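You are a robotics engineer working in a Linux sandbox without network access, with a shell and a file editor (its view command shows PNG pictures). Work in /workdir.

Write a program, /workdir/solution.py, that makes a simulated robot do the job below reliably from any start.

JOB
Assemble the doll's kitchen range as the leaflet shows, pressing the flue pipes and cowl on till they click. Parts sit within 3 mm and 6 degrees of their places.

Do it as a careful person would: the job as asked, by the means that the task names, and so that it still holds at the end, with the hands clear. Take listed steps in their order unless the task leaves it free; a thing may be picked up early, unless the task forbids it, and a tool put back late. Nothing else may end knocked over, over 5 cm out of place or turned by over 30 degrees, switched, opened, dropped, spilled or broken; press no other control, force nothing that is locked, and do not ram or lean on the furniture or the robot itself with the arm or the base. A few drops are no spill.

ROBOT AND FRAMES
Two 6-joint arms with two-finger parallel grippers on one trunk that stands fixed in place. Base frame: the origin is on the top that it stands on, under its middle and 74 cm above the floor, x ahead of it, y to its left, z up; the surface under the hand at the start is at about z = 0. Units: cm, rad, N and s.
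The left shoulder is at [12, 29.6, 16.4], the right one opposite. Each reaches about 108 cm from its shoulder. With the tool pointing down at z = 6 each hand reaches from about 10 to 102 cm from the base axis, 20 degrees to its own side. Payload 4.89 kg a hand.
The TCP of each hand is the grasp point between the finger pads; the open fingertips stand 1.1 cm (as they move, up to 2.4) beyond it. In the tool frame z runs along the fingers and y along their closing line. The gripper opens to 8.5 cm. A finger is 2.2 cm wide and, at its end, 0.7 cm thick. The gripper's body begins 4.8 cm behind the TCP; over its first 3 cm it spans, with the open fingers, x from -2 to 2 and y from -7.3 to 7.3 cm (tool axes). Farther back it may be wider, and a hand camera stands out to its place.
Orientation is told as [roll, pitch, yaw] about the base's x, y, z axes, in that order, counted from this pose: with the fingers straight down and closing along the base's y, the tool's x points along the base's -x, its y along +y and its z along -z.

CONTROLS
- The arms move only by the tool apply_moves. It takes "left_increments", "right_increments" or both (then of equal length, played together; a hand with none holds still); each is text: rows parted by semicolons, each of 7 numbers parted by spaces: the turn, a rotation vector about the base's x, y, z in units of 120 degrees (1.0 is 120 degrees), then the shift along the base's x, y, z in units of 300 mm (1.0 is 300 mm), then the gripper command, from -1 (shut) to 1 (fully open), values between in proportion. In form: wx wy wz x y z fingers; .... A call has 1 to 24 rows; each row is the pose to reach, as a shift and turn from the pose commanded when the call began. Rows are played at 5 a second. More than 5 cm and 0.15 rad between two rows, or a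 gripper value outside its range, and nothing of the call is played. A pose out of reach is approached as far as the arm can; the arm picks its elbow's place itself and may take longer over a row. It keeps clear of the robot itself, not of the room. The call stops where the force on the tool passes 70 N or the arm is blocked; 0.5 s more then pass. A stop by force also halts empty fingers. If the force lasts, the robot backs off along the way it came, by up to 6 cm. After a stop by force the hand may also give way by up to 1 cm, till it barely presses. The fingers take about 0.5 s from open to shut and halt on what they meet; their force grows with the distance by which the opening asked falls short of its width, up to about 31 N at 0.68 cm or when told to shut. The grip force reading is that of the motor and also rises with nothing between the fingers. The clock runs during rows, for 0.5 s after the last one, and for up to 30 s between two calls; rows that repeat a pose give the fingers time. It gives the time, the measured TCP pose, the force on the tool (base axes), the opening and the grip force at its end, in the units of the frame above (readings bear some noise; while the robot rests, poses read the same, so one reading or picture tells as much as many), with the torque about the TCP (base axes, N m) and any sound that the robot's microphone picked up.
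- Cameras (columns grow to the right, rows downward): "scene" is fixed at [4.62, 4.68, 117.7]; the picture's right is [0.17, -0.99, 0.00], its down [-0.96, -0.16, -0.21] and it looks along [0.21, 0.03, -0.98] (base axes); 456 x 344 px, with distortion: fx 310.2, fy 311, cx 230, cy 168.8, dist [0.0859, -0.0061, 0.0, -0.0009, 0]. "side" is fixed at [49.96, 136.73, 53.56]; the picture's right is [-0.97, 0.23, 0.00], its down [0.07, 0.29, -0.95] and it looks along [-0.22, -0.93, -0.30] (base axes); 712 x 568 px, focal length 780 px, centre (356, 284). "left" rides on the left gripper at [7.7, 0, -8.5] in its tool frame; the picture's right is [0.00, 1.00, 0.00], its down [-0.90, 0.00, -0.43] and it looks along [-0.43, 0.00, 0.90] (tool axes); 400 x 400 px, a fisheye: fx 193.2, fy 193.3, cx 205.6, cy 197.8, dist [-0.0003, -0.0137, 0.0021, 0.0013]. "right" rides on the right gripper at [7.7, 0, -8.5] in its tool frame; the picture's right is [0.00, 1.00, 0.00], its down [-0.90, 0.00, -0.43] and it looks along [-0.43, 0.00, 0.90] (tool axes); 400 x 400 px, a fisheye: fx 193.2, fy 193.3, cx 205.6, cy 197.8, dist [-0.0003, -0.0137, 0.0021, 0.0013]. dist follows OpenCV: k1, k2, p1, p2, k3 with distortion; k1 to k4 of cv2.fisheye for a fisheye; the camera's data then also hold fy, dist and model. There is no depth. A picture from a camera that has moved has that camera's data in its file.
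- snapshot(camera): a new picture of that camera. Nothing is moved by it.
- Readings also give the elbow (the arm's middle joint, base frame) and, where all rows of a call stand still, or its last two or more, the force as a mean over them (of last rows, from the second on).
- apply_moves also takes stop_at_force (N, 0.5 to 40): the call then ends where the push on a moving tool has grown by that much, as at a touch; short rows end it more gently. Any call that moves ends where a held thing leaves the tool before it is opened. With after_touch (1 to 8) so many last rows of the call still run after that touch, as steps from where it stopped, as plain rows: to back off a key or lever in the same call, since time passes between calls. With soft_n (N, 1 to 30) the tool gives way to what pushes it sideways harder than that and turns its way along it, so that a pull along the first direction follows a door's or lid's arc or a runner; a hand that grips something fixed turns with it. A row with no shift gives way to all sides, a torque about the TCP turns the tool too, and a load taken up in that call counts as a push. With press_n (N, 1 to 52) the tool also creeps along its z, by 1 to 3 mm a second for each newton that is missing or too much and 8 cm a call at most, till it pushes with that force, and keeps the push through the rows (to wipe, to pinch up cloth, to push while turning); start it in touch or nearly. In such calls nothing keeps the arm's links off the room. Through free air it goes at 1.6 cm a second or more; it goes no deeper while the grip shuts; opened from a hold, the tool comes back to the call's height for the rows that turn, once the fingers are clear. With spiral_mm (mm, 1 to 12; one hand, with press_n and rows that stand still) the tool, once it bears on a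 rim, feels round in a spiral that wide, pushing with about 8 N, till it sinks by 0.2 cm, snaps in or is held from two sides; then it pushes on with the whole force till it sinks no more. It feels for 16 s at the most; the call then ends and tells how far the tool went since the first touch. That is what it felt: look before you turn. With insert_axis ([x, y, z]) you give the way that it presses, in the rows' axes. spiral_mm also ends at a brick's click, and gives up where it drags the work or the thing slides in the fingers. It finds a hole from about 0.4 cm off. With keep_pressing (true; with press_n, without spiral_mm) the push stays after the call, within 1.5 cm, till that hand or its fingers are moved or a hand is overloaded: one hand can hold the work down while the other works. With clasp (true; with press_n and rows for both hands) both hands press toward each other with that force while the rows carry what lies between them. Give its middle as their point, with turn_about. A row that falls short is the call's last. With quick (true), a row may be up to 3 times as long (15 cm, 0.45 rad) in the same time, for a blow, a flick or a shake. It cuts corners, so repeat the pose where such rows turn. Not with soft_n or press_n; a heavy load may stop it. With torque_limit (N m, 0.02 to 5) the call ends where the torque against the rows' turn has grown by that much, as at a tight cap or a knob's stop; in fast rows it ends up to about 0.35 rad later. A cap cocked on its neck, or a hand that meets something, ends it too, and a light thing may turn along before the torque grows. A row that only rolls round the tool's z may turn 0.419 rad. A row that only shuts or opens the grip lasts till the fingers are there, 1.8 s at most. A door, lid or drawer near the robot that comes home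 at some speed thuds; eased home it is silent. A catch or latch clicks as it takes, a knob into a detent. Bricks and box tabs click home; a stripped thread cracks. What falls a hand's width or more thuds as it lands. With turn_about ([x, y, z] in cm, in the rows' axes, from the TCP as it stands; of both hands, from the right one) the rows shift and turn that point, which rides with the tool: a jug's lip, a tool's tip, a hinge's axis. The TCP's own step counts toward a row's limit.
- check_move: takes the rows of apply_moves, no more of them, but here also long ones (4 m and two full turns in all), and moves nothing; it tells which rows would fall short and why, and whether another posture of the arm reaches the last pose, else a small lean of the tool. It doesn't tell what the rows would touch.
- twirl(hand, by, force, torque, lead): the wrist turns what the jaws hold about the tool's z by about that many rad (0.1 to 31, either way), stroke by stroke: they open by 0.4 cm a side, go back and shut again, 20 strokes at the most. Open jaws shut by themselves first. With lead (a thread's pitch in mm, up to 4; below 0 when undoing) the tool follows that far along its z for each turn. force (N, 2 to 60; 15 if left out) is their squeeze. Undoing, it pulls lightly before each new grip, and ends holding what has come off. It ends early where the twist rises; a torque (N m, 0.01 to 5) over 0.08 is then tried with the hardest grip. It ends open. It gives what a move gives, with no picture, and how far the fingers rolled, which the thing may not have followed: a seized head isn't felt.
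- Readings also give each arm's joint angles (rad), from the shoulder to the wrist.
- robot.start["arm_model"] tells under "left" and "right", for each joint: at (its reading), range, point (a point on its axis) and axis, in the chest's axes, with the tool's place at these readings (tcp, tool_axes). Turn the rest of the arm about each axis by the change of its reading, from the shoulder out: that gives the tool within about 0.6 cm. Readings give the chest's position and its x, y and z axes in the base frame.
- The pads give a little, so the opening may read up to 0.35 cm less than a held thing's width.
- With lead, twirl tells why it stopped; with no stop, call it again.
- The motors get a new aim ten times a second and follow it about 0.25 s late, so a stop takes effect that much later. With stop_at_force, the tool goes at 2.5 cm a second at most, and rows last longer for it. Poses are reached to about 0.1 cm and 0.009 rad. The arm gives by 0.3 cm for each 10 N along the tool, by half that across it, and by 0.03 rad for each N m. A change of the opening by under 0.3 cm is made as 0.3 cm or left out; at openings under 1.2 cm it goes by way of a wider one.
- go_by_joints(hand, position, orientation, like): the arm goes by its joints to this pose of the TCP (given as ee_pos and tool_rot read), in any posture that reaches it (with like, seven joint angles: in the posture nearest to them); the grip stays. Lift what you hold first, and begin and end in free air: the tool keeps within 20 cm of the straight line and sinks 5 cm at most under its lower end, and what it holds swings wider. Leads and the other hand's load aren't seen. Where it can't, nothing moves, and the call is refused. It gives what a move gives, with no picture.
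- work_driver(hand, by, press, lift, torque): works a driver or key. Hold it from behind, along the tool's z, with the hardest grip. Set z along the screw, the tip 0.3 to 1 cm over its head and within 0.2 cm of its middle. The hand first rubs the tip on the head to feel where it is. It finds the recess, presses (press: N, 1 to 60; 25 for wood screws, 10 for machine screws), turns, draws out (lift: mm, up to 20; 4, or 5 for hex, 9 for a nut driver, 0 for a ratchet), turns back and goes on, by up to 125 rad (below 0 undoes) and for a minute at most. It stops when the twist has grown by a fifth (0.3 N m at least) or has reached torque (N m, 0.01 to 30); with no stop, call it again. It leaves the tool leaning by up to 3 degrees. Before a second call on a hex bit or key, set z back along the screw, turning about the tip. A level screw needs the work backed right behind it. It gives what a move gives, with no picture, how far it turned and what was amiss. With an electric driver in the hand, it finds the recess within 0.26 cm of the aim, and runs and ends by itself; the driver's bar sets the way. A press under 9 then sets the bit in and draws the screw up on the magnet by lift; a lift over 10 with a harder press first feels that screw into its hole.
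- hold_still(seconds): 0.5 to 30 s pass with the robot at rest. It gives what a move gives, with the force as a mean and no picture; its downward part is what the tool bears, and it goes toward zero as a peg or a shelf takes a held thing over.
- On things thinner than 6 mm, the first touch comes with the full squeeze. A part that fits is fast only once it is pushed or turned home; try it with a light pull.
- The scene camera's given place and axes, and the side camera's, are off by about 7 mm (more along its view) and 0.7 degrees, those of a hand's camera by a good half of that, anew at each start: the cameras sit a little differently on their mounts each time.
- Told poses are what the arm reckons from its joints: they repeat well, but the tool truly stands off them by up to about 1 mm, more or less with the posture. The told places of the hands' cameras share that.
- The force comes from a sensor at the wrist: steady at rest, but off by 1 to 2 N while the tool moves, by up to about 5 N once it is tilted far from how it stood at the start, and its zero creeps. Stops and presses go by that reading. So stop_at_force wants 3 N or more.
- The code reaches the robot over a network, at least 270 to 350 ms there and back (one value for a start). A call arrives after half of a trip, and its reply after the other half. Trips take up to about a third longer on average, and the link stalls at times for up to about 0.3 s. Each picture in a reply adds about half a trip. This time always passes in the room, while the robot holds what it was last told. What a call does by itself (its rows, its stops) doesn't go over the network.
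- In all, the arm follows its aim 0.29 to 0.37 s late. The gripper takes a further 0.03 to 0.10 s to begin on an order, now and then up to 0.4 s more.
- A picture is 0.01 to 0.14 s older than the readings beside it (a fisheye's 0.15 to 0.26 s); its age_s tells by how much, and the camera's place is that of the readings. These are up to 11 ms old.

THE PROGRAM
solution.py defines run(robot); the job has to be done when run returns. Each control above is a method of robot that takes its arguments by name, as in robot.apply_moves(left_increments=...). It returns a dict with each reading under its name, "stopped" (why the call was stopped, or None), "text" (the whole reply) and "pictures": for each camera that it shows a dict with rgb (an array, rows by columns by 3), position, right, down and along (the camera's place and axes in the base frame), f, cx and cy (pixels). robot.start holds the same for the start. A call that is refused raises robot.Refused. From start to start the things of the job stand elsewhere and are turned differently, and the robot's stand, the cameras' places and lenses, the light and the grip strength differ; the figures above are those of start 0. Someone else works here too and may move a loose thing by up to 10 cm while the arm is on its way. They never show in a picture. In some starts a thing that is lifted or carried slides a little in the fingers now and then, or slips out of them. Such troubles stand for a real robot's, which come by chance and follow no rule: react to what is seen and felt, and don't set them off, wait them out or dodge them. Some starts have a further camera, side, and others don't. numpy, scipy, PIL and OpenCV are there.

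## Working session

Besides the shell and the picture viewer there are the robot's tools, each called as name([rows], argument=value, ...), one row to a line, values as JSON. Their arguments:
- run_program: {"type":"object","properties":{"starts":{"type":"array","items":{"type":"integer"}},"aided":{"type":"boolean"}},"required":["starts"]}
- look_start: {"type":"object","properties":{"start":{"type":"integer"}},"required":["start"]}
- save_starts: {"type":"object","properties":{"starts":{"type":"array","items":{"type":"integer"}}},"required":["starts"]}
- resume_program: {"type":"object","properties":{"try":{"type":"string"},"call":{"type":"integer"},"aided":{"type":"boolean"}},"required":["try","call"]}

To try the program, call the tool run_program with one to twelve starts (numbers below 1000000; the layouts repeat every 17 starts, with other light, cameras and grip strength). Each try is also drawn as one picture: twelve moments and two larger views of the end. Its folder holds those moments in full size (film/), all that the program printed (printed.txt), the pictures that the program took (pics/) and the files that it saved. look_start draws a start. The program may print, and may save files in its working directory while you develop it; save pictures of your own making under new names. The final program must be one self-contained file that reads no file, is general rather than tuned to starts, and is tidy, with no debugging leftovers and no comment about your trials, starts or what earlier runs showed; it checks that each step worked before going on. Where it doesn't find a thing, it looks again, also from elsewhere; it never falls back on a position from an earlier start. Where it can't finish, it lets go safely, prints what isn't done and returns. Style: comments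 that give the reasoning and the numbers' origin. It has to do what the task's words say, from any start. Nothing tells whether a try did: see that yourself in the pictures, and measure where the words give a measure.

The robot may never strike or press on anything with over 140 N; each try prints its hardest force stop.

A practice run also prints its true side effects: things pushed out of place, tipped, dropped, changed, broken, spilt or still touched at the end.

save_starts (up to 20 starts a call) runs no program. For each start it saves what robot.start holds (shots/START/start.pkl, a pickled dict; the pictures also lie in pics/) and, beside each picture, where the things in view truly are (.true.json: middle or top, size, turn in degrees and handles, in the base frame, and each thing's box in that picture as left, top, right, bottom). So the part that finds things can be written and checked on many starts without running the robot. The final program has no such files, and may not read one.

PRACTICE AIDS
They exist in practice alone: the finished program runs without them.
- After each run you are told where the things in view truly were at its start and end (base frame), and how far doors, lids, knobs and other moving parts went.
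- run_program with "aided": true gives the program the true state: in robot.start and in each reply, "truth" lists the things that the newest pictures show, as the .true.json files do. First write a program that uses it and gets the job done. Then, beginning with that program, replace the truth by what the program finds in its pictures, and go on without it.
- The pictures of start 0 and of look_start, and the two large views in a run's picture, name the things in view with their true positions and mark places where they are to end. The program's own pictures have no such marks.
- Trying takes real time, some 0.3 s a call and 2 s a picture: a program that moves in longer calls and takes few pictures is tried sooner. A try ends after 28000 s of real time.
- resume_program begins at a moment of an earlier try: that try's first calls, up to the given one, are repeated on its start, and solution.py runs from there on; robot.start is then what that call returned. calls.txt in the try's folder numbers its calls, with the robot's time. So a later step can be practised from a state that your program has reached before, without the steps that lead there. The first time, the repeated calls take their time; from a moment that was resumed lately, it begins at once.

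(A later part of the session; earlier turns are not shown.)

run_program(starts=[85,86,87,88,89,90,91,92,93,96,99,100], aided=false)

```text
start 85: the program ran to its end; ended at 1633 s after 960 calls; force stops 0; side effects: none; picture: runs/021_start85/film.png
truly, at the start (base frame, cm): fire grate middle [18.4, 20.5, 1.6], turned 178.0 degrees; glowing coal heap middle [22.4, 37.9, 1.8], turned -165.0 degrees; loaf tin middle [2.7, 26.9, 1.1], turned 163.0 degrees; ash pan middle [28.0, 25.8, 1.8], turned 50.0 degrees; fire door panel middle [38.4, 39.8, 1.3], turned -114.0 degrees; oven door panel middle [37.0, 32.0, 3.7], turned -90.0 degrees; hob plate middle [39.1, 19.5, 1.9], turned -90.0 degrees; hotplate cover middle [10.4, -16.1, 1.1], turned 139.0 degrees; stew pot middle [23.2, -30.3, 2.2], turned 165.0 degrees; stew pot lid middle [9.9, 10.8, 1.0], turned -76.0 degrees; tiny kettle middle [43.6, 5.9, 3.0], turned -128.0 degrees; long flue pipe middle [38.9, -2.9, 1.7], turned -162.0 degrees; brass flue pipe middle [34.6, -16.3, 1.7], turned -116.0 degrees; flue cowl middle [41.4, -13.8, 2.0], turned -12.0 degrees; range leaflet middle [61.4, 2.4, 13.3], turned -90.0 degrees; beige project board middle [33.5, 7.0, 1.1], turned -90.0 degrees
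truly, at the end (base frame, cm): fire grate middle [25.5, 10.6, 6.2], turned 0.0 degrees; glowing coal heap middle [25.5, 10.6, 6.7], turned 163.0 degrees; loaf tin middle [25.4, 4.5, 4.8], turned -91.0 degrees; ash pan middle [24.2, 10.7, 4.6], turned -90.0 degrees; fire door panel middle [22.3, 10.7, 7.4], turned -90.0 degrees; oven door panel middle [22.4, 4.6, 6.5], turned -90.0 degrees; hob plate middle [25.2, 7.0, 9.8], turned -90.0 degrees; hotplate cover middle [24.4, 11.2, 10.6], turned 156.0 degrees; stew pot middle [24.5, 7.0, 10.8], turned -90.0 degrees; stew pot lid middle [24.4, 7.0, 12.5], turned 164.0 degrees; tiny kettle middle [24.4, 2.5, 11.6], turned -92.0 degrees; long flue pipe middle [27.1, 7.0, 13.0], turned 68.0 degrees; brass flue pipe middle [27.1, 7.0, 17.0], turned -107.0 degrees; flue cowl middle [27.1, 7.0, 19.0], turned 18.0 degrees
The range is assembled.

start 86: the program ran to its end; ended at 1485 s after 896 calls; force stops 0; side effects: none; picture: runs/021_start86/film.png
truly, at the start (base frame, cm): fire grate middle [17.6, 17.1, 1.6], turned -61.0 degrees; glowing coal heap middle [18.5, 31.2, 1.8], turned -117.0 degrees; loaf tin middle [24.5, 19.7, 2.0], turned -163.0 degrees; ash pan middle [37.0, 0.8, 1.8], turned -28.0 degrees; fire door panel middle [44.5, 23.3, 1.3], turned 32.0 degrees; oven door panel middle [37.0, 27.0, 3.7], turned -90.0 degrees; hob plate middle [39.1, 14.5, 1.9], turned -90.0 degrees; hotplate cover middle [8.9, 8.5, 1.1], turned 109.0 degrees; stew pot middle [24.2, -24.1, 2.2], turned -55.0 degrees; stew pot lid middle [16.1, -30.9, 1.2], turned 63.0 degrees; tiny kettle middle [27.6, -18.5, 3.0], turned 19.0 degrees; long flue pipe middle [44.0, -8.9, 1.7], turned -144.0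 degrees; brass flue pipe middle [33.4, -22.6, 1.7], turned 138.0 degrees; flue cowl middle [43.5, -2.9, 2.0], turned 80.0 degrees; range leaflet middle [61.5, 6.0, 13.3], turned -90.0 degrees; beige project board middle [33.5, 2.0, 1.1], turned -90.0 degrees
truly, at the end (base frame, cm): fire grate middle [25.4, 5.7, 6.2], turned 90.0 degrees; glowing coal heap middle [25.4, 5.7, 6.7], turned 146.0 degrees; loaf tin middle [25.4, -0.3, 4.8], turned 89.0 degrees; ash pan middle [24.2, 5.8, 4.6], turned -90.0 degrees; fire door panel middle [22.4, 5.7, 7.4], turned -90.0 degrees; oven door panel middle [22.3, -0.4, 6.5], turned -90.0 degrees; hob plate middle [25.2, 2.0, 9.8], turned -90.0 degrees; hotplate cover middle [24.4, 6.1, 10.6], turned 93.0 degrees; stew pot middle [24.4, 2.1, 10.8], turned 90.0 degrees; stew pot lid middle [24.4, 2.2, 12.5], turned -161.0 degrees; tiny kettle middle [24.4, -2.4, 11.6], turned -91.0 degrees; long flue pipe middle [27.1, 2.0, 13.0], turned 98.0 degrees; brass flue pipe middle [27.1, 2.0, 17.0], turned -115.0 degrees; flue cowl middle [27.1, 2.0, 19.0], turned 110.0 degrees
The range is assembled.

start 87: the program ran to its end; ended at 2054 s after 1138 calls; force stops 0; side effects: none; picture: runs/021_start87/film.png
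truly, at the start (base frame, cm): fire grate middle [3.8, 16.7, 0.7], turned 1.0 degrees; loaf tin middle [25.6, 43.1, 2.0], turned 144.0 degrees; ash pan middle [33.4, -7.0, 1.8], turned 134.0 degrees; fire door panel middle [41.3, 35.1, 1.3], turned -123.0 degrees; oven door panel middle [37.0, 32.0, 3.7], turned -90.0 degrees; hob plate middle [39.2, 5.5, 1.9], turned -98.0 degrees; hotplate cover middle [11.0, -3.6, 1.1], turned -121.0 degrees; stew pot middle [4.4, -26.6, 1.3], turned 98.0 degrees; stew pot lid middle [25.6, -6.1, 1.9], turned 165.0 degrees; tiny kettle middle [46.4, -14.3, 3.0], turned 171.0 degrees; long flue pipe middle [45.8, -3.8, 1.7], turned -123.0 degrees; brass flue pipe middle [36.5, -23.5, 1.7], turned 126.0 degrees; flue cowl middle [39.2, -13.6, 2.0], turned -95.0 degrees; range leaflet middle [60.5, 9.8, 13.3], turned -92.0 degrees; beige project board middle [33.5, 7.0, 1.1], turned -90.0 degrees; range body middle [24.2, 7.0, 5.1], turned -90.0 degrees
truly, at the end (base frame, cm): fire grate middle [25.6, 10.7, 6.2], turned 90.0 degrees; loaf tin middle [25.3, 4.5, 4.8], turned 91.0 degrees; ash pan middle [24.2, 10.7, 4.6], turned -90.0 degrees; fire door panel middle [22.3, 10.8, 7.4], turned -90.0 degrees; oven door panel middle [22.3, 4.7, 6.5], turned -90.0 degrees; hob plate middle [25.2, 7.1, 9.8], turned -90.0 degrees; hotplate cover middle [24.4, 11.2, 10.6], turned -41.0 degrees; stew pot middle [24.5, 7.1, 10.8], turned -90.0 degrees; stew pot lid middle [24.4, 7.1, 12.5], turned -135.0 degrees; tiny kettle middle [24.5, 2.5, 11.6], turned -90.0 degrees; long flue pipe middle [27.1, 7.1, 13.0], turned -151.0 degrees; brass flue pipe middle [27.1, 7.1, 17.0], turned 69.0 degrees; flue cowl middle [27.1, 7.1, 19.0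], turned -81.0 degrees
The range is assembled.

start 88: the program ran to its end; ended at 2258 s after 1300 calls; force stops 0; side effects: none; picture: runs/021_start88/film.png
truly, at the start (base frame, cm): fire grate middle [12.0, 24.6, 0.7], turned 39.0 degrees; glowing coal heap middle [21.7, 47.9, 0.9], turned -129.0 degrees; loaf tin middle [9.4, 16.9, 1.1], turned 34.0 degrees; ash pan middle [37.8, -5.3, 1.8], turned 45.0 degrees; fire door panel middle [41.3, 32.9, 1.3], turned -165.0 degrees; oven door panel middle [37.0, 32.0, 3.7], turned -90.0 degrees; hob plate middle [38.9, 13.8, 1.9], turned -15.0 degrees; hotplate cover middle [18.5, -23.6, 2.0], turned 37.0 degrees; stew pot middle [19.5, -33.1, 1.7], turned -56.0 degrees; stew pot lid middle [25.8, -16.5, 1.9], turned 34.0 degrees; tiny kettle middle [44.8, 3.7, 3.0], turned -111.0 degrees; long flue pipe middle [43.7, -14.6, 1.7], turned 84.0 degrees; brass flue pipe middle [39.2, -21.1, 1.7], turned 153.0 degrees; flue cowl middle [45.6, -2.1, 2.0], turned 99.0 degrees; range leaflet middle [61.0, 8.4, 13.3], turned -92.0 degrees; beige project board middle [33.5, 7.0, 1.1], turned -90.0 degrees
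truly, at the end (base frame, cm): fire grate middle [25.5, 10.7, 6.2], turned 0.0 degrees; glowing coal heap middle [25.5, 10.7, 6.7], turned -38.0 degrees; loaf tin middle [25.3, 4.5, 4.8], turned 90.0 degrees; ash pan middle [24.2, 10.6, 4.6], turned -90.0 degrees; fire door panel middle [22.4, 10.7, 7.4], turned -90.0 degrees; oven door panel middle [22.4, 4.6, 6.5], turned -90.0 degrees; hob plate middle [25.2, 7.0, 9.8], turned -90.0 degrees; hotplate cover middle [24.5, 11.1, 10.6], turned 112.0 degrees; stew pot middle [24.6, 7.0, 10.8], turned -92.0 degrees; stew pot lid middle [24.6, 6.9, 12.5], turned 65.0 degrees; tiny kettle middle [24.5, 2.5, 11.6], turned -91.0 degrees; long flue pipe middle [27.1, 7.0, 13.0], turned -90.0 degrees; brass flue pipe middle [27.1, 7.0, 17.0], turned 37.0 degrees; flue cowl middle [27.1, 7.0, 19.0], turned 114.0 degrees
The range is assembled.

start 89: the program ran to its end; ended at 1542 s after 872 calls; force stops 0; side effects: none; picture: runs/021_start89/film.png
truly, at the start (base frame, cm): fire grate middle [12.8, 8.5, 0.7], turned 136.0 degrees; glowing coal heap middle [7.3, 24.0, 0.9], turned -34.0 degrees; loaf tin middle [18.8, 43.9, 2.0], turned 61.0 degrees; ash pan middle [37.2, -5.2, 1.8], turned -101.0 degrees; fire door panel middle [42.0, 36.7, 1.3], turned -18.0 degrees; oven door panel middle [37.0, 32.0, 3.7], turned -90.0 degrees; hob plate middle [45.6, 10.4, 1.9], turned 92.0 degrees; hotplate cover middle [21.6, -33.2, 1.5], turned -21.0 degrees; stew pot middle [22.5, -6.1, 2.2], turned 8.0 degrees; stew pot lid middle [4.7, -21.1, 1.0], turned -165.0 degrees; tiny kettle middle [47.0, -6.9, 3.0], turned 84.0 degrees; long flue pipe middle [39.1, 6.9, 1.7], turned 160.0 degrees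; brass flue pipe middle [39.3, -20.8, 1.7], turned -116.0 degrees; flue cowl middle [28.7, -14.3, 2.0], turned 175.0 degrees; range leaflet middle [60.7, 6.9, 13.3], turned -91.0 degrees; beige project board middle [33.5, 7.0, 1.1], turned -90.0 degrees
truly, at the end (base frame, cm): fire grate middle [25.5, 10.8, 6.2], turned -89.0 degrees; glowing coal heap middle [25.4, 10.7, 6.7], turned -13.0 degrees; loaf tin middle [25.4, 4.8, 4.8], turned 91.0 degrees; ash pan middle [24.1, 10.7, 4.6], turned -90.0 degrees; fire door panel middle [22.4, 10.7, 7.4], turned -90.0 degrees; oven door panel middle [22.3, 4.7, 6.5], turned -90.0 degrees; hob plate middle [25.0, 7.1, 9.8], turned -90.0 degrees; hotplate cover middle [24.4, 11.2, 10.6], turned -21.0 degrees; stew pot middle [24.3, 7.1, 10.8], turned -90.0 degrees; stew pot lid middle [24.2, 7.2, 12.5], turned -75.0 degrees; tiny kettle middle [24.3, 2.5, 11.6], turned -89.0 degrees; long flue pipe middle [26.9, 7.1, 13.0], turned -90.0 degrees; brass flue pipe middle [26.9, 7.1, 17.0], turned -98.0 degrees; flue cowl middle [26.9, 7.1, 19.0], turned -94.0 degrees
The range is assembled.

start 90: the program ran to its end; ended at 1386 s after 804 calls; force stops 0; side effects: none; picture: runs/021_start90/film.png
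truly, at the start (base frame, cm): fire grate middle [9.6, 8.1, 0.7], turned -73.0 degrees; glowing coal heap middle [27.3, 29.9, 1.8], turned 82.0 degrees; loaf tin middle [20.6, 31.9, 2.0], turned -25.0 degrees; ash pan middle [39.3, -5.2, 1.8], turned -55.0 degrees; fire door panel middle [31.2, 26.3, 1.3], turned -158.0 degrees; oven door panel middle [37.0, 22.0, 3.7], turned -90.0 degrees; hob plate middle [43.6, 12.8, 1.9], turned 97.0 degrees; hotplate cover middle [11.2, -13.5, 1.1], turned -179.0 degrees; stew pot middle [24.2, -27.2, 2.2], turned 149.0 degrees; stew pot lid middle [5.4, -9.7, 1.0], turned 0.0 degrees; tiny kettle middle [32.8, -13.7, 3.0], turned 94.0 degrees; long flue pipe middle [41.4, -23.5, 1.7], turned 130.0 degrees; brass flue pipe middle [42.0, -27.1, 1.7], turned -167.0 degrees; flue cowl middle [46.1, -7.7, 2.0], turned 135.0 degrees; range leaflet middle [60.2, 1.8, 13.3], turned -89.0 degrees; beige project board middle [33.5, -3.0, 1.1], turned -90.0 degrees
truly, at the end (base frame, cm): fire grate middle [25.6, 0.6, 6.2], turned 90.0 degrees; glowing coal heap middle [25.5, 0.7, 6.7], turned 8.0 degrees; loaf tin middle [25.5, -5.5, 4.8], turned -89.0 degrees; ash pan middle [24.2, 0.8, 4.6], turned -90.0 degrees; fire door panel middle [22.3, 0.7, 7.4], turned -90.0 degrees; oven door panel middle [22.3, -5.4, 6.5], turned -90.0 degrees; hob plate middle [25.2, -2.9, 9.8], turned -90.0 degrees; hotplate cover middle [24.5, 1.2, 10.6], turned -157.0 degrees; stew pot middle [24.6, -2.9, 10.8], turned -91.0 degrees; stew pot lid middle [24.5, -2.8, 12.5], turned -75.0 degrees; tiny kettle middle [24.5, -7.5, 11.6], turned -92.0 degrees; long flue pipe middle [27.1, -2.9, 13.0], turned -111.0 degrees; brass flue pipe middle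 [27.1, -2.9, 17.0], turned -156.0 degrees; flue cowl middle [27.1, -2.9, 19.0], turned 150.0 degrees
The range is assembled.

start 91: the program ran to its end; ended at 878 s after 419 calls; force stops 0; side effects: none; picture: runs/021_start91/film.png
truly, at the start (base frame, cm): fire grate middle [22.6, 41.5, 1.6], turned -24.0 degrees; glowing coal heap middle [24.8, 34.4, 1.8], turned -156.0 degrees; loaf tin middle [1.9, 29.9, 1.1], turned -71.0 degrees; ash pan middle [33.0, 6.7, 1.8], turned 173.0 degrees; fire door panel middle [44.4, 31.8, 1.3], turned -80.0 degrees; oven door panel middle [37.0, 32.0, 3.7], turned -90.0 degrees; hob plate middle [44.0, 17.5, 1.9], turned -99.0 degrees; hotplate cover middle [3.1, -14.3, 1.1], turned -128.0 degrees; stew pot middle [18.3, -16.5, 2.2], turned -34.0 degrees; stew pot lid middle [16.6, -6.1, 1.5], turned -85.0 degrees; tiny kettle middle [45.7, -12.9, 3.0], turned -29.0 degrees; long flue pipe middle [27.8, -8.3, 1.7], turned -162.0 degrees; brass flue pipe middle [35.7, -20.6, 1.7], turned -124.0 degrees; flue cowl middle [43.5, -4.8, 2.0], turned -13.0 degrees; range leaflet middle [60.4, 5.9, 13.3], turned -90.0 degrees; beige project board middle [33.5, 7.0, 1.1], turned -90.0 degrees
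truly, at the end (base frame, cm): fire grate middle [25.4, 10.8, 6.2], turned 90.0 degrees; glowing coal heap middle [25.3, 10.8, 6.7], turned 157.0 degrees; loaf tin middle [25.3, 4.5, 4.8], turned -90.0 degrees; ash pan middle [22.3, 10.7, 4.6], turned -91.0 degrees; fire door panel middle [44.4, 31.8, 1.3], turned -80.0 degrees; oven door panel middle [37.0, 32.0, 3.7], turned -90.0 degrees; hob plate middle [44.0, 17.5, 1.9], turned -99.0 degrees; hotplate cover middle [3.1, -14.3, 1.1], turned -128.0 degrees; stew pot middle [18.3, -16.5, 2.2], turned -34.0 degrees; stew pot lid middle [16.5, -6.1, 1.5], turned -84.0 degrees; tiny kettle middle [45.7, -12.9, 3.0], turned -29.0 degrees; long flue pipe middle [27.8, -8.3, 1.7], turned -162.0 degrees; brass flue pipe middle [35.7, -20.6, 1.7], turned -124.0 degrees; flue cowl middle [43.5, -4.8, 2.0], turned -13.0 degrees
Stopped, since the ash pan can't be taken. Not done: ash pan, oven door, fire door, hob, long pipe, brass pipe, cowl, pot, cover, kettle, lid

start 92: the program ran to its end; ended at 1581 s after 891 calls; force stops 0; side effects: none; picture: runs/021_start92/film.png
truly, at the start (base frame, cm): fire grate middle [16.0, 31.5, 1.2], turned -32.0 degrees; glowing coal heap middle [24.1, 9.9, 1.8], turned 85.0 degrees; loaf tin middle [14.5, 11.7, 1.2], turned -68.0 degrees; ash pan middle [36.4, 4.2, 1.8], turned 112.0 degrees; fire door panel middle [36.0, 30.0, 1.3], turned 50.0 degrees; oven door panel middle [37.0, 22.0, 3.7], turned -90.0 degrees; hob plate middle [41.3, -6.7, 1.9], turned 31.0 degrees; hotplate cover middle [8.4, 0.6, 1.1], turned 120.0 degrees; stew pot middle [24.6, -15.6, 2.2], turned -24.0 degrees; stew pot lid middle [19.2, -32.1, 1.9], turned 47.0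 degrees; tiny kettle middle [36.6, -16.4, 3.0], turned -101.0 degrees; long flue pipe middle [33.1, -24.1, 1.7], turned 134.0 degrees; brass flue pipe middle [36.6, -36.2, 1.7], turned 161.0 degrees; flue cowl middle [43.2, -15.9, 2.0], turned -173.0 degrees; range leaflet middle [60.2, -3.0, 13.3], turned -90.0 degrees; beige project board middle [33.5, -3.0, 1.1], turned -90.0 degrees
truly, at the end (base frame, cm): fire grate middle [25.5, 0.7, 6.2], turned -180.0 degrees; glowing coal heap middle [25.4, 0.7, 6.7], turned -10.0 degrees; loaf tin middle [25.4, -5.3, 4.8], turned 90.0 degrees; ash pan middle [24.2, 0.7, 4.6], turned -90.0 degrees; fire door panel middle [22.3, 0.7, 7.4], turned -90.0 degrees; oven door panel middle [22.3, -5.4, 6.5], turned -90.0 degrees; hob plate middle [25.2, -3.0, 9.8], turned -90.0 degrees; hotplate cover middle [24.4, 1.1, 10.6], turned 149.0 degrees; stew pot middle [24.4, -3.0, 10.8], turned -91.0 degrees; stew pot lid middle [24.4, -3.0, 12.5], turned -164.0 degrees; tiny kettle middle [24.4, -7.5, 11.6], turned -91.0 degrees; long flue pipe middle [27.1, -3.1, 13.0], turned -116.0 degrees; brass flue pipe middle [27.1, -3.1, 17.0], turned -66.0 degrees; flue cowl middle [27.1, -3.1, 19.0], turned -177.0 degrees
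The range is assembled.

start 93: the program ran to its end; ended at 2222 s after 1205 calls; force stops 0; side effects: none; picture: runs/021_start93/film.png
truly, at the start (base frame, cm): fire grate middle [16.2, 20.1, 1.3], turned 128.0 degrees; glowing coal heap middle [18.1, 25.9, 1.8], turned 179.0 degrees; loaf tin middle [27.2, 22.6, 2.0], turned -55.0 degrees; ash pan middle [28.5, 4.1, 1.8], turned 115.0 degrees; fire door panel middle [32.6, 15.7, 1.3], turned 121.0 degrees; oven door panel middle [37.0, 12.0, 3.7], turned -90.0 degrees; hob plate middle [40.2, -6.7, 1.9], turned 93.0 degrees; hotplate cover middle [7.0, -13.2, 1.1], turned 131.0 degrees; stew pot middle [20.0, -31.9, 2.2], turned -46.0 degrees; stew pot lid middle [13.0, -19.3, 1.0], turned -15.0 degrees; tiny kettle middle [29.6, -32.7, 3.0], turned 8.0 degrees; long flue pipe middle [38.0, -26.8, 1.7], turned 132.0 degrees; brass flue pipe middle [38.2, -47.5, 1.7], turned 114.0 degrees; flue cowl middle [46.4, -17.5, 2.0], turned 113.0 degrees; range leaflet middle [60.4, -16.8, 13.3], turned -92.0 degrees; beige project board middle [33.5, -13.0, 1.1], turned -90.0 degrees
truly, at the end (base frame, cm): fire grate middle [25.6, -9.3, 6.2], turned 91.0 degrees; glowing coal heap middle [25.5, -9.3, 6.7], turned -165.0 degrees; loaf tin middle [25.4, -15.5, 4.8], turned -89.0 degrees; ash pan middle [24.2, -9.3, 4.6], turned -90.0 degrees; fire door panel middle [22.3, -9.3, 7.4], turned -90.0 degrees; oven door panel middle [22.3, -15.4, 6.5], turned -90.0 degrees; hob plate middle [25.2, -12.9, 9.8], turned -90.0 degrees; hotplate cover middle [24.5, -8.9, 10.6], turned -19.0 degrees; stew pot middle [24.4, -13.0, 10.8], turned 90.0 degrees; stew pot lid middle [24.4,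 -13.1, 12.5], turned 135.0 degrees; tiny kettle middle [24.4, -17.5, 11.6], turned -91.0 degrees; long flue pipe middle [27.1, -13.0, 13.0], turned 10.0 degrees; brass flue pipe middle [27.1, -13.0, 17.0], turned 25.0 degrees; flue cowl middle [27.1, -13.0, 19.0], turned 143.0 degrees; range leaflet middle [60.4, -16.8, 13.3], turned -92.0 degrees
The range is assembled.

start 96: the program ran to its end; ended at 1354 s after 784 calls; force stops 0; side effects: none; picture: runs/021_start96/film.png
truly, at the start (base frame, cm): fire grate middle [25.6, 20.4, 1.6], turned -90.0 degrees; glowing coal heap middle [16.7, 32.4, 1.4], turned -36.0 degrees; loaf tin middle [15.3, 21.6, 1.5], turned 33.0 degrees; ash pan middle [39.2, 0.2, 1.8], turned -55.0 degrees; fire door panel middle [44.8, 38.3, 1.3], turned 87.0 degrees; oven door panel middle [37.0, 32.0, 3.7], turned -90.0 degrees; hob plate middle [38.0, 14.6, 1.9], turned -60.0 degrees; hotplate cover middle [20.5, -33.2, 1.5], turned -10.0 degrees; stew pot middle [26.1, -28.3, 2.2], turned 125.0 degrees; stew pot lid middle [24.1, -17.9, 1.9], turned -75.0 degrees; tiny kettle middle [45.4, -8.0, 3.0], turned 18.0 degrees; long flue pipe middle [32.9, -5.1, 1.7], turned 169.0 degrees; brass flue pipe middle [33.8, -28.0, 1.7], turned 116.0 degrees; flue cowl middle [28.1, -10.4, 2.0], turned -11.0 degrees; range leaflet middle [61.1, -3.2, 13.3], turned -92.0 degrees; beige project board middle [33.5, 7.0, 1.1], turned -90.0 degrees
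truly, at the end (base frame, cm): fire grate middle [25.4, 10.7, 6.2], turned 90.0 degrees; glowing coal heap middle [25.4, 10.7, 6.7], turned -125.0 degrees; loaf tin middle [25.3, 4.5, 4.8], turned 90.0 degrees; ash pan middle [24.2, 10.6, 4.6], turned -90.0 degrees; fire door panel middle [22.4, 10.7, 7.4], turned -90.0 degrees; oven door panel middle [22.4, 4.6, 6.5], turned -90.0 degrees; hob plate middle [25.2, 7.0, 9.8], turned -90.0 degrees; hotplate cover middle [24.6, 11.1, 10.6], turned 5.0 degrees; stew pot middle [24.5, 7.0, 10.8], turned -90.0 degrees; stew pot lid middle [24.5, 7.1, 12.5], turned 0.0 degrees; tiny kettle middle [24.4, 2.5, 11.6], turned -91.0 degrees; long flue pipe middle [27.1, 6.9, 13.0], turned 107.0 degrees; brass flue pipe middle [27.1, 6.9, 17.0], turned -23.0 degrees; flue cowl middle [27.1, 6.9, 19.0], turned 4.0 degrees
The range is assembled.

start 99: the program ran to its end; ended at 1964 s after 1205 calls; force stops 0; side effects: none; picture: runs/021_start99/film.png
truly, at the start (base frame, cm): fire grate middle [11.9, 22.5, 0.7], turned 89.0 degrees; glowing coal heap middle [10.6, 0.5, 0.9], turned 33.0 degrees; loaf tin middle [27.4, 44.2, 2.0], turned -169.0 degrees; ash pan middle [38.9, -1.8, 1.8], turned 112.0 degrees; fire door panel middle [45.9, 12.7, 1.3], turned -83.0 degrees; oven door panel middle [37.0, 32.0, 3.7], turned -90.0 degrees; hob plate middle [39.1, 19.5, 1.9], turned -90.0 degrees; hotplate cover middle [23.5, -25.5, 2.0], turned -51.0 degrees; stew pot middle [17.9, -13.3, 2.2], turned -59.0 degrees; stew pot lid middle [16.6, -25.7, 1.5], turned -82.0 degrees; tiny kettle middle [27.1, -8.4, 3.0], turned -113.0 degrees; long flue pipe middle [26.8, -14.5, 1.7], turned 103.0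 degrees; brass flue pipe middle [29.2, -27.9, 1.7], turned 108.0 degrees; flue cowl middle [39.6, 6.9, 2.0], turned -28.0 degrees; range leaflet middle [59.8, 7.0, 13.3], turned -90.0 degrees; beige project board middle [33.5, 7.0, 1.1], turned -90.0 degrees
truly, at the end (base frame, cm): glowing coal heap middle [25.4, 10.8, 6.7], turned 92.0 degrees; loaf tin middle [25.3, 4.7, 4.8], turned -89.0 degrees; ash pan middle [24.2, 10.7, 4.6], turned -90.0 degrees; fire door panel middle [22.3, 10.7, 7.4], turned -90.0 degrees; oven door panel middle [22.3, 4.6, 6.5], turned -90.0 degrees; hob plate middle [25.2, 7.0, 9.8], turned -90.0 degrees; hotplate cover middle [24.5, 11.1, 10.6], turned -6.0 degrees; stew pot middle [24.5, 7.0, 10.8], turned 90.0 degrees; stew pot lid middle [16.6, -25.7, 1.5], turned -81.0 degrees; tiny kettle middle [24.4, 3.0, 11.9], turned 96.0 degrees; long flue pipe middle [27.1, 7.0, 13.0], turned -150.0 degrees; brass flue pipe middle [27.1, 7.0, 17.0], turned 132.0 degrees; flue cowl middle [27.1, 7.0, 19.0], turned -37.0 degrees
Stopped, since the kettle was not found. Not done: kettle, lid

start 100: the program ran to its end; ended at 1483 s after 859 calls; force stops 0; side effects: none; picture: runs/021_start100/film.png
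truly, at the start (base frame, cm): fire grate middle [16.7, 25.0, 1.4], turned 123.0 degrees; glowing coal heap middle [14.0, 10.2, 0.9], turned -153.0 degrees; loaf tin middle [26.6, 26.8, 2.0], turned 150.0 degrees; ash pan middle [46.6, 3.7, 1.8], turned -175.0 degrees; fire door panel middle [43.5, 21.9, 1.3], turned -89.0 degrees; oven door panel middle [37.0, 22.0, 3.7], turned -90.0 degrees; hob plate middle [35.9, -7.5, 1.9], turned -88.0 degrees; hotplate cover middle [10.0, -0.4, 1.1], turned -120.0 degrees; stew pot middle [10.2, -7.3, 1.3], turned -87.0 degrees; stew pot lid middle [19.6, -40.5, 1.9], turned -12.0 degrees; tiny kettle middle [41.6, -25.4, 3.0], turned -104.0 degrees; long flue pipe middle [32.7, 4.4, 1.7], turned 109.0 degrees; brass flue pipe middle [30.6, -39.5, 1.7], turned 125.0 degrees; flue cowl middle [43.6, -12.7, 2.0], turned 43.0 degrees; range leaflet middle [59.9, 2.4, 13.3], turned -90.0 degrees; beige project board middle [33.5, -3.0, 1.1], turned -90.0 degrees
truly, at the end (base frame, cm): fire grate middle [25.5, 0.7, 6.2], turned 0.0 degrees; glowing coal heap middle [25.5, 0.7, 6.7], turned 122.0 degrees; loaf tin middle [25.4, -5.3, 4.8], turned 90.0 degrees; ash pan middle [24.2, 0.7, 4.6], turned -90.0 degrees; fire door panel middle [22.3, 0.7, 7.4], turned -90.0 degrees; oven door panel middle [22.4, -5.4, 6.5], turned -90.0 degrees; hob plate middle [25.2, -3.0, 9.8], turned -90.0 degrees; hotplate cover middle [24.5, 1.1, 10.6], turned -89.0 degrees; stew pot middle [24.5, -2.9, 10.8], turned 91.0 degrees; tiny kettle middle [24.5, -7.5, 11.6], turned -90.0 degrees; long flue pipe middle [27.1, -3.0, 13.0], turned -157.0 degrees; brass flue pipe middle [27.1, -3.0, 17.0], turned -152.0 degrees; flue cowl middle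 [27.1, -3.0, 19.0], turned 58.0 degrees
The range is assembled.
```

```bash
cd /workdir; cat dev/brief.sh; grep -n "trouble\|DONE\|FAILED" runs/021_start91/log.txt | head -30; echo; awk '/move ash pan/{f=1} f' runs/021_start91/log.txt | cut -c1-190 | head -90
```

```text
#!/bin/bash
# brief.sh run/start [from] [to] : compact log
f=$(ls runs/$(printf %03d ${1%/*})_start${1#*/}/log.txt)
awk -v a=${2:-0} -v b=${3:-99999} '$1>=a && $1<=b' $f | grep -Ev "${X:-TRUTH held|c[0-9]+ (load|range|host|hover|down|calibrated) }" | sed -E 's/\[[^]]*\]//g' | cut -c1-${W:-110}
53: 624 p49 c328 trouble the fingers met something on their way to the ash pan
72: 773 p58 c409 trouble the ash pan can't be taken
74: 805 p59 c412 trouble the ash pan can't be taken
76: 837 p60 c415 trouble the ash pan can't be taken

 596 p48 c312 move ash pan right True (0 0 1.00) 0.60 15.33 15.00
 613 p49 c322 hover 0.84 0.57 [-0.07 -0.01 -0.00|0.0 -2.1 -0.4]
 624 p49 c328 down True [0.17 -0.02 1.09|-0.1 -0.1 0.0] (0.30 0.00 0.40)
 624 p49 c328 trouble the fingers met something on their way to the ash pan
 634 p50 c337 inspect ash pan 0.72 (0.05 1.63)
 634 p50 c337 move ash pan right False (2.50 1.60 0.95) 1.30 1.19 0.00
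 644 p51 c340 hover 0.79 0.61 [-0.00 0.04 0.04|1.4 0.3 -0.4]
 656 p51 c346 down False [0.01 -0.00 0.01|-0.2 0.3 0.0] (0.70 0.30 0.20)
 658 p51 c347 shut 0.20 0.20 (0.80 0.30 0.20)
 666 p52 c352 load 0.68 [0.01 -0.00 0.08|-0.3 -2.2 -0.2]
 677 p52 c357 set down True [0.04 -0.04 0.07|-0.2 -0.1 0.2] (0.00 0.50 0.80)
 689 p53 c366 inspect ash pan 0.76 (0.09 1.26)
 689 p53 c366 move ash pan left True (0 0 1.00) 0.60 0.65 0.00
 716 p54 c377 hover 0.76 0.54 [-0.15 -0.17 -0.01|0.7 0.7 -0.1]
 728 p54 c383 down False [0.02 0.01 0.06|-0.1 -0.0 -0.2] (-0.10 0.40 0.80)
 730 p54 c384 shut 3.43 3.44 (-0.30 0.30 0.90)
 739 p55 c389 load 0.73 [0.05 -0.00 -0.03|0.1 -0.0 0.1]
 739 p55 c389 range 0.80 [0.02 -0.14 0.01|-0.0 -0.0 0.2]
 751 p55 c394 probe (0.00 0.00 0.08) False -0.06 [0.08 0.02 0.03|-0.1 0.1 0.4] [0.06 -0.01 -0.00|0.0 -0.2 0.0] (-0.40 0.40 -0.60) 3.43
 768 p57 c406 range 0.71 [-0.04 -0.02 0.01|-0.1 0.0 -0.0]
 768 p57 c406 check ash pan 0.25 0.25 [-0.01 -0.04 -0.04|0.0 -0.0 0.8]
 773 p58 c409 inspect ash pan 0.59 (0.33 4.05)
 773 p58 c409 trouble the ash pan can't be taken
 805 p59 c412 inspect ash pan 0.69 (0.17 3.58)
 805 p59 c412 trouble the ash pan can't be taken
 837 p60 c415 inspect ash pan 0.72 (0.08 3.81)
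 837 p60 c415 trouble the ash pan can't be taken
 877 p60 c419 end; cpu 237.95
```

View /workdir/runs/021_start100/film.png

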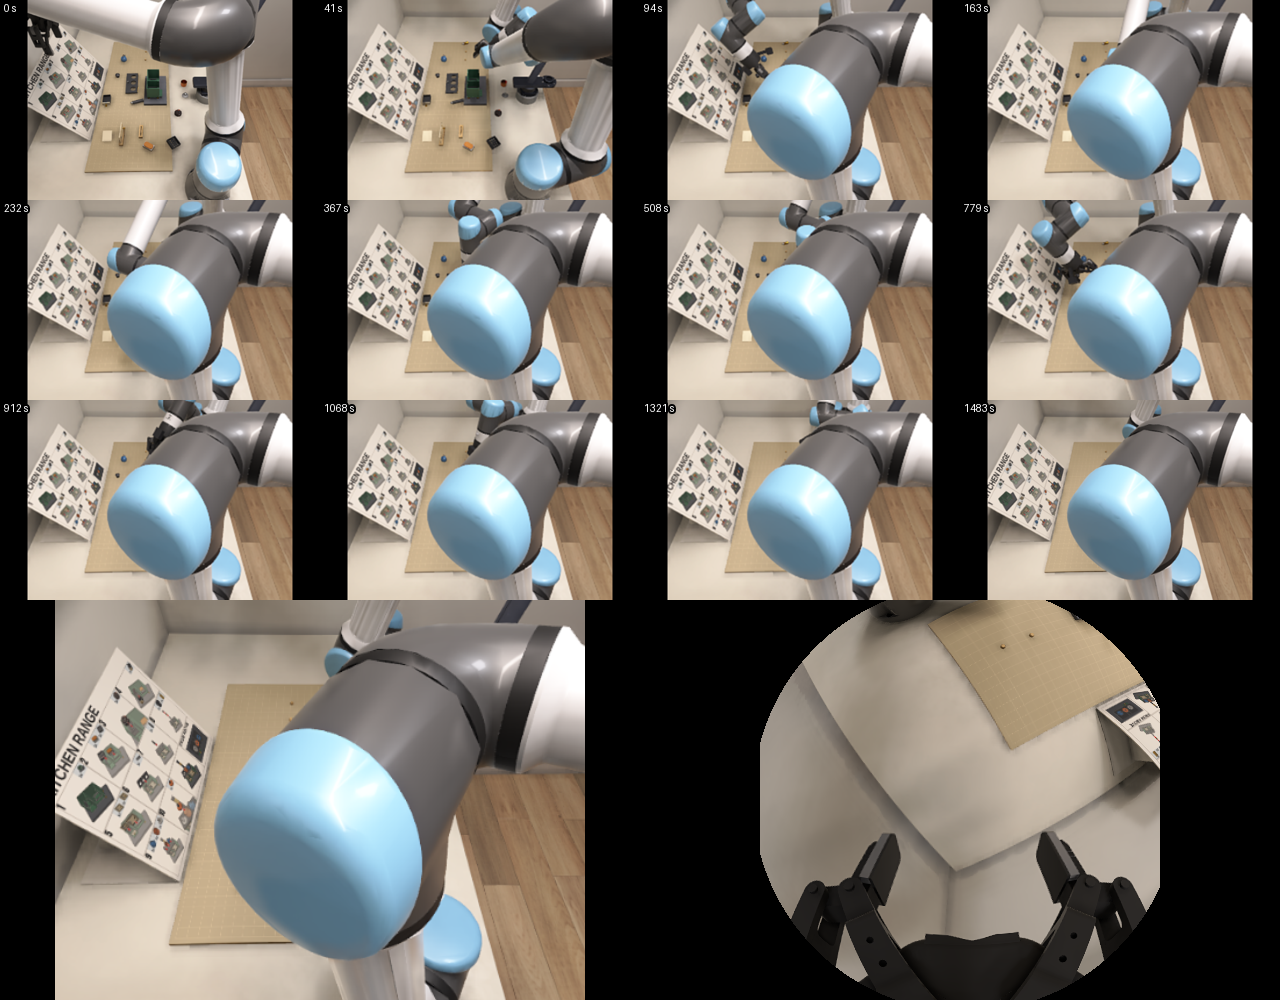

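```bash
cd /workdir; tail -12 runs/021_start100/log.txt | cut -c1-150; echo; grep -n "coal" runs/021_start87/log.txt | cut -c1-150; echo;  awk '/move kettle/{f=1} f' runs/021_start99/log.txt | cut -c1-170 | head -70; grep -n "kettle" runs/021_start99/log.txt | head -3
```

```text
1400 p125 c813 shut 1.00 0.98 (-0.20 -1.20 2.00)
1412 p126 c820 load 0.58 [0.03 0.02 0.01|0.0 0.4 -0.0]
1412 p126 c820 range 0.77 [0.00 0.02 -0.06|0.0 0.0 0.1]
1412 p126 c820 host 0.55 [-0.02 -0.02 0.00|-0.0 -0.0 0.0]
1422 p126 c825 probe (0.00 0.00 0.00) True -0.10 [-0.00 0.06 -0.05|-0.4 -0.1 -0.0] [-0.00 0.08 -0.10|-0.4 -0.1 -0.0] (0.10 0.90 2.60) 1.00
1439 p128 c837 range 0.77 [-0.04 0.00 -0.06|-0.1 0.0 -0.1]
1439 p128 c837 check lid 0.76 0.75 [-0.10 -0.01 -0.00|0.0 0.0 -0.0]
1449 p130 c843 range 0.69 [0.02 -0.03 -0.02|-0.0 0.1 0.1]
1449 p130 c843 check cover 0.89 0.88 [-0.02 -0.02 0.00|-0.1 -0.1 0.0]
1470 p134 c855 range 0.74 [-0.01 0.05 -0.08|0.0 0.1 0.0]
1470 p134 c855 check kettle 0.65 0.65 [-0.05 -0.06 -0.01|-0.2 0.9 -0.2]
1482 p134 c859 end; cpu 174.45

23: 293 p34 c162 inspect coal 0.70 (0.31 16.61)
24: 299 p35 c167 inspect coal 0.68 (0.26 17.16)
25: 304 p36 c170 inspect coal 0.70 (0.03 0.12)
26: 304 p36 c170 move coal right False (0 0 0.80) 1.00 14.84 15.00
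32: 359 p39 c197 inspect coal 0.65 (0.36 18.57)
33: 366 p40 c202 inspect coal 0.62 (0.34 19.06)
34: 370 p41 c205 inspect coal 0.65 (0.05 0.43)
35: 370 p41 c205 move coal right True (0 0 0.80) 1.00 0.31 25.00
44: 457 p45 c252 check coal 0.37 0.55 [-0.05 -0.04 0.74|-7.2 -3.8 0.0]
47: 501 p47 c276 check coal 0.38 0.45 [-0.10 -0.05 0.02|0.0 -0.0 0.0]

1475 p128 c897 move kettle right True (0 0 1.40) 0.30 16.01 15.00
1483 p129 c900 hover 0.68 0.42 [-0.03 0.29 -0.05|0.1 0.5 11.4]
1494 p129 c906 down False [-0.02 0.02 -0.02|-0.2 0.1 0.0] (-0.30 -0.10 0.40)
1495 p129 c907 shut 3.17 3.20 (0.10 -0.40 0.70)
1503 p130 c912 load 0.57 [0.02 -0.01 0.05|-0.2 -1.2 5.4]
1503 p130 c912 range 0.83 [-0.07 0.09 -0.01|0.1 0.1 0.0]
1503 p130 c912 host 0.82 [-0.01 0.07 -0.01|-0.0 -0.0 -0.0]
1512 p130 c917 probe (0.00 0.00 0.00) True 0.09 [0.01 -0.07 -0.00|-0.2 0.1 -0.1] [0.02 0.03 0.09|-0.2 0.1 -0.1] (-0.40 -0.10 0.70) 3.17
1539 p134 c935 range 0.73 [0.20 -0.08 -0.05|0.0 -0.0 0.1]
1539 p134 c935 check kettle 0.63 0.70 [-0.08 -0.04 0.15|-1.3 -2.2 -17.0]
1544 p135 c938 inspect kettle 0.65 (0.35 12.29)
1547 p136 c941 inspect kettle 0.69 (0.53 28.73)
1551 p137 c944 inspect kettle 0.62 (0.97 173.35)
1555 p138 c947 inspect kettle 0.67 (0.13 2.92)
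1555 p138 c947 move kettle right True (0 0 1.40) 0.60 8.11 15.00
1567 p139 c953 hover 0.71 0.30 [-0.06 0.04 0.04|-0.2 1.2 -0.7]
1578 p139 c959 down False [-0.02 0.07 -0.02|-0.3 0.4 -0.1] (0.10 -0.60 0.20)
1580 p139 c960 shut 3.29 3.20 (-0.50 -0.90 0.90)
1593 p140 c967 load 0.64 [0.04 -0.06 -0.03|2.4 0.4 3.0]
1593 p140 c967 range 0.89 [-0.01 -0.06 -0.04|0.1 0.0 -0.2]
1593 p140 c967 host 0.91 [-0.02 0.09 0.00|0.0 0.0 0.1]
1601 p140 c972 probe (0.00 0.00 0.00) True 0.20 [-0.02 0.00 0.05|-0.1 -0.3 0.1] [-0.06 -0.03 0.20|-0.1 -0.1 0.1] (-0.90 0.50 0.40) 3.29
1626 p144 c990 range 0.73 [0.03 0.04 -0.07|-0.1 -0.1 0.0]
1626 p144 c990 check kettle 0.64 0.70 [0.00 0.05 0.30|-4.0 -1.0 4.5]
1631 p145 c993 inspect kettle 0.71 (0.21 21.55)
1635 p146 c996 inspect kettle 0.75 (0.07 5.43)
1639 p147 c999 inspect kettle 0.70 (0.79 174.56)
1642 p148 c1002 inspect kettle 0.71 (0.75 179.48)
1642 p148 c1002 move kettle left True (0 0 1.40) 0.60 11.04 15.00
1664 p149 c1011 hover 0.55 0.28 [-0.18 -0.07 0.03|0.4 0.7 -1.1]
1675 p149 c1017 down False [0.09 -0.04 -0.03|0.1 -0.0 -0.1] (-0.10 -0.20 0.00)
1677 p149 c1018 shut 3.29 3.20 (0.00 0.50 0.70)
1685 p150 c1023 load 0.51 [0.02 0.04 -0.02|-1.4 1.2 -1.1]
1685 p150 c1023 range 0.75 [-0.11 0.11 -0.01|0.0 0.1 0.1]
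1685 p150 c1023 host 0.67 [-0.01 0.05 -0.01|0.0 0.0 0.2]
1693 p150 c1028 probe (0.00 0.00 0.00) True 0.19 [-0.01 0.08 0.01|0.1 -0.0 -0.1] [-0.05 0.07 0.19|0.1 -0.0 -0.1] (-0.70 -0.40 -0.60) 3.29
1722 p154 c1048 range 0.64 [-0.02 -0.08 -0.05|0.1 -0.1 -0.1]
1722 p154 c1048 check kettle 0.53 0.61 [-0.03 0.28 0.33|-9.2 -3.0 170.9]
1727 p155 c1051 inspect kettle 0.32 (0.80 178.77)
1733 p157 c1057 search near kettle False
1805 p171 c1105 search all (kettle)
1805 p171 c1105 trouble the kettle was not found
1872 p185 c1153 search all (kettle)
1872 p185 c1153 trouble the kettle was not found
1949 p199 c1201 search all (kettle)
1949 p199 c1201 trouble the kettle was not found
1963 p199 c1205 end; cpu 196.39
255:1466 p126 c891 inspect kettle 0.49 (0.68 19.45)
256:1471 p127 c894 inspect kettle 0.54 (0.48 4.75)
257:1475 p128 c897 inspect kettle 0.55 (0.32 2.09)
```

```bash
cd /workdir; for s in 85 86 87 88 89 90 92 93 96 99 100; do echo "== $s $(tail -1 runs/021_start$s/log.txt)"; grep -E "trouble|STOP|SHORT|thud|search|shove" runs/021_start$s/log.txt | cut -c1-130; done
```

```text
== 85 1633 p136 c960 end; cpu 155.10
1061 p88 c618 trouble the long pipe did not go in
1316 p108 c778 search near pot True
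== 86 1484 p140 c896 end; cpu 169.32
1057 p97 c641 trouble the pot is no longer there
1068 p100 c650 search near pot True
== 87 2053 p166 c1138 end; cpu 236.25
 678 p58 c372 shove fire door -0.20 False (3.22 5.59 -0.01) (-1.00 -1.50 -0.20)
 947 p78 c530 search near long pipe False
1020 p92 c578 search all ()
1068 p94 c593 STOP stopped in row 8 (left hand): the held thing left the tool; the commanded pose is now the measured one
1068 p94 c593 trouble stopped in row 8 (left hand): the held thing left the tool; the commanded pose is now the measured one
1110 p97 c619 STOP stopped in row 12 (left hand): the held thing left the tool; the commanded pose is now the measured one
1110 p97 c619 trouble stopped in row 12 (left hand): the held thing left the tool; the commanded pose is now the measured one
1121 p100 c629 search near long pipe True
1748 p143 c974 trouble the cover did not go in
== 88 2257 p186 c1300 end; cpu 231.99
 288 p34 c166 trouble the grate did not go in
 295 p34 c171 SOUND (heard: thud)
 295 p34 c171 STOP stopped in row 21 (right hand): the held thing left the tool; the commanded pose is now the measured one
 295 p34 c171 trouble stopped in row 21 (right hand): the held thing left the tool; the commanded pose is now the measured one
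 441 p47 c258 trouble the coal is no longer there
 461 p50 c273 search near coal True
1215 p102 c711 STOP stopped in row 8 (right hand): the held thing left the tool; the commanded pose is now the measured one
1215 p102 c711 trouble stopped in row 8 (right hand): the held thing left the tool; the commanded pose is now the measured one
1839 p152 c1061 STOP stopped in row 8 (right hand): the held thing left the tool; the commanded pose is now the measured one
1839 p152 c1061 trouble stopped in row 8 (right hand): the held thing left the tool; the commanded pose is now the measured one
1973 p163 c1145 trouble the cover did not go in
== 89 1541 p123 c872 end; cpu 162.99
 250 p30 c137 shove loaf tin -0.38 False (3.16 5.63 0.00) (-0.10 0.70 -0.70)
 669 p56 c370 search near oven door True
 953 p77 c532 STOP stopped in row 6 (right hand): the held thing left the tool; the commanded pose is now the measured one
 953 p77 c532 trouble stopped in row 6 (right hand): the held thing left the tool; the commanded pose is now the measured one
== 90 1386 p121 c804 end; cpu 152.57
1113 p94 c647 trouble the cover is no longer there
1128 p97 c658 search near cover True
== 92 1581 p133 c891 end; cpu 177.66
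 904 p72 c499 SOUND (heard: thud)
 904 p72 c499 STOP stopped in row 9 (left hand): the held thing left the tool; the commanded pose is now the measured one
 904 p72 c499 trouble stopped in row 9 (left hand): the held thing left the tool; the commanded pose is now the measured one
1082 p87 c608 trouble the cowl is no longer there
1093 p90 c617 search near cowl True
== 93 2222 p160 c1205 end; cpu 243.73
1327 p98 c713 search near fire door True
== 96 1354 p114 c784 end; cpu 170.25
== 99 1963 p199 c1205 end; cpu 196.39
 442 p48 c262 search near ash pan True
1070 p97 c655 trouble the brass pipe did not go in
1733 p157 c1057 search near kettle False
1805 p171 c1105 search all (kettle)
1805 p171 c1105 trouble the kettle was not found
1872 p185 c1153 search all (kettle)
1872 p185 c1153 trouble the kettle was not found
1949 p199 c1201 search all (kettle)
1949 p199 c1201 trouble the kettle was not found
== 100 1482 p134 c859 end; cpu 174.45
 807 p71 c461 STOP stopped in row 5 (right hand): the held thing left the tool; the commanded pose is now the measured one
 807 p71 c461 trouble stopped in row 5 (right hand): the held thing left the tool; the commanded pose is now the measured one
1365 p120 c788 STOP stopped in row 8 (right hand): the held thing left the tool; the commanded pose is now the measured one
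1365 p120 c788 trouble stopped in row 8 (right hand): the held thing left the tool; the commanded pose is now the measured one
1376 p123 c798 search near lid True
```

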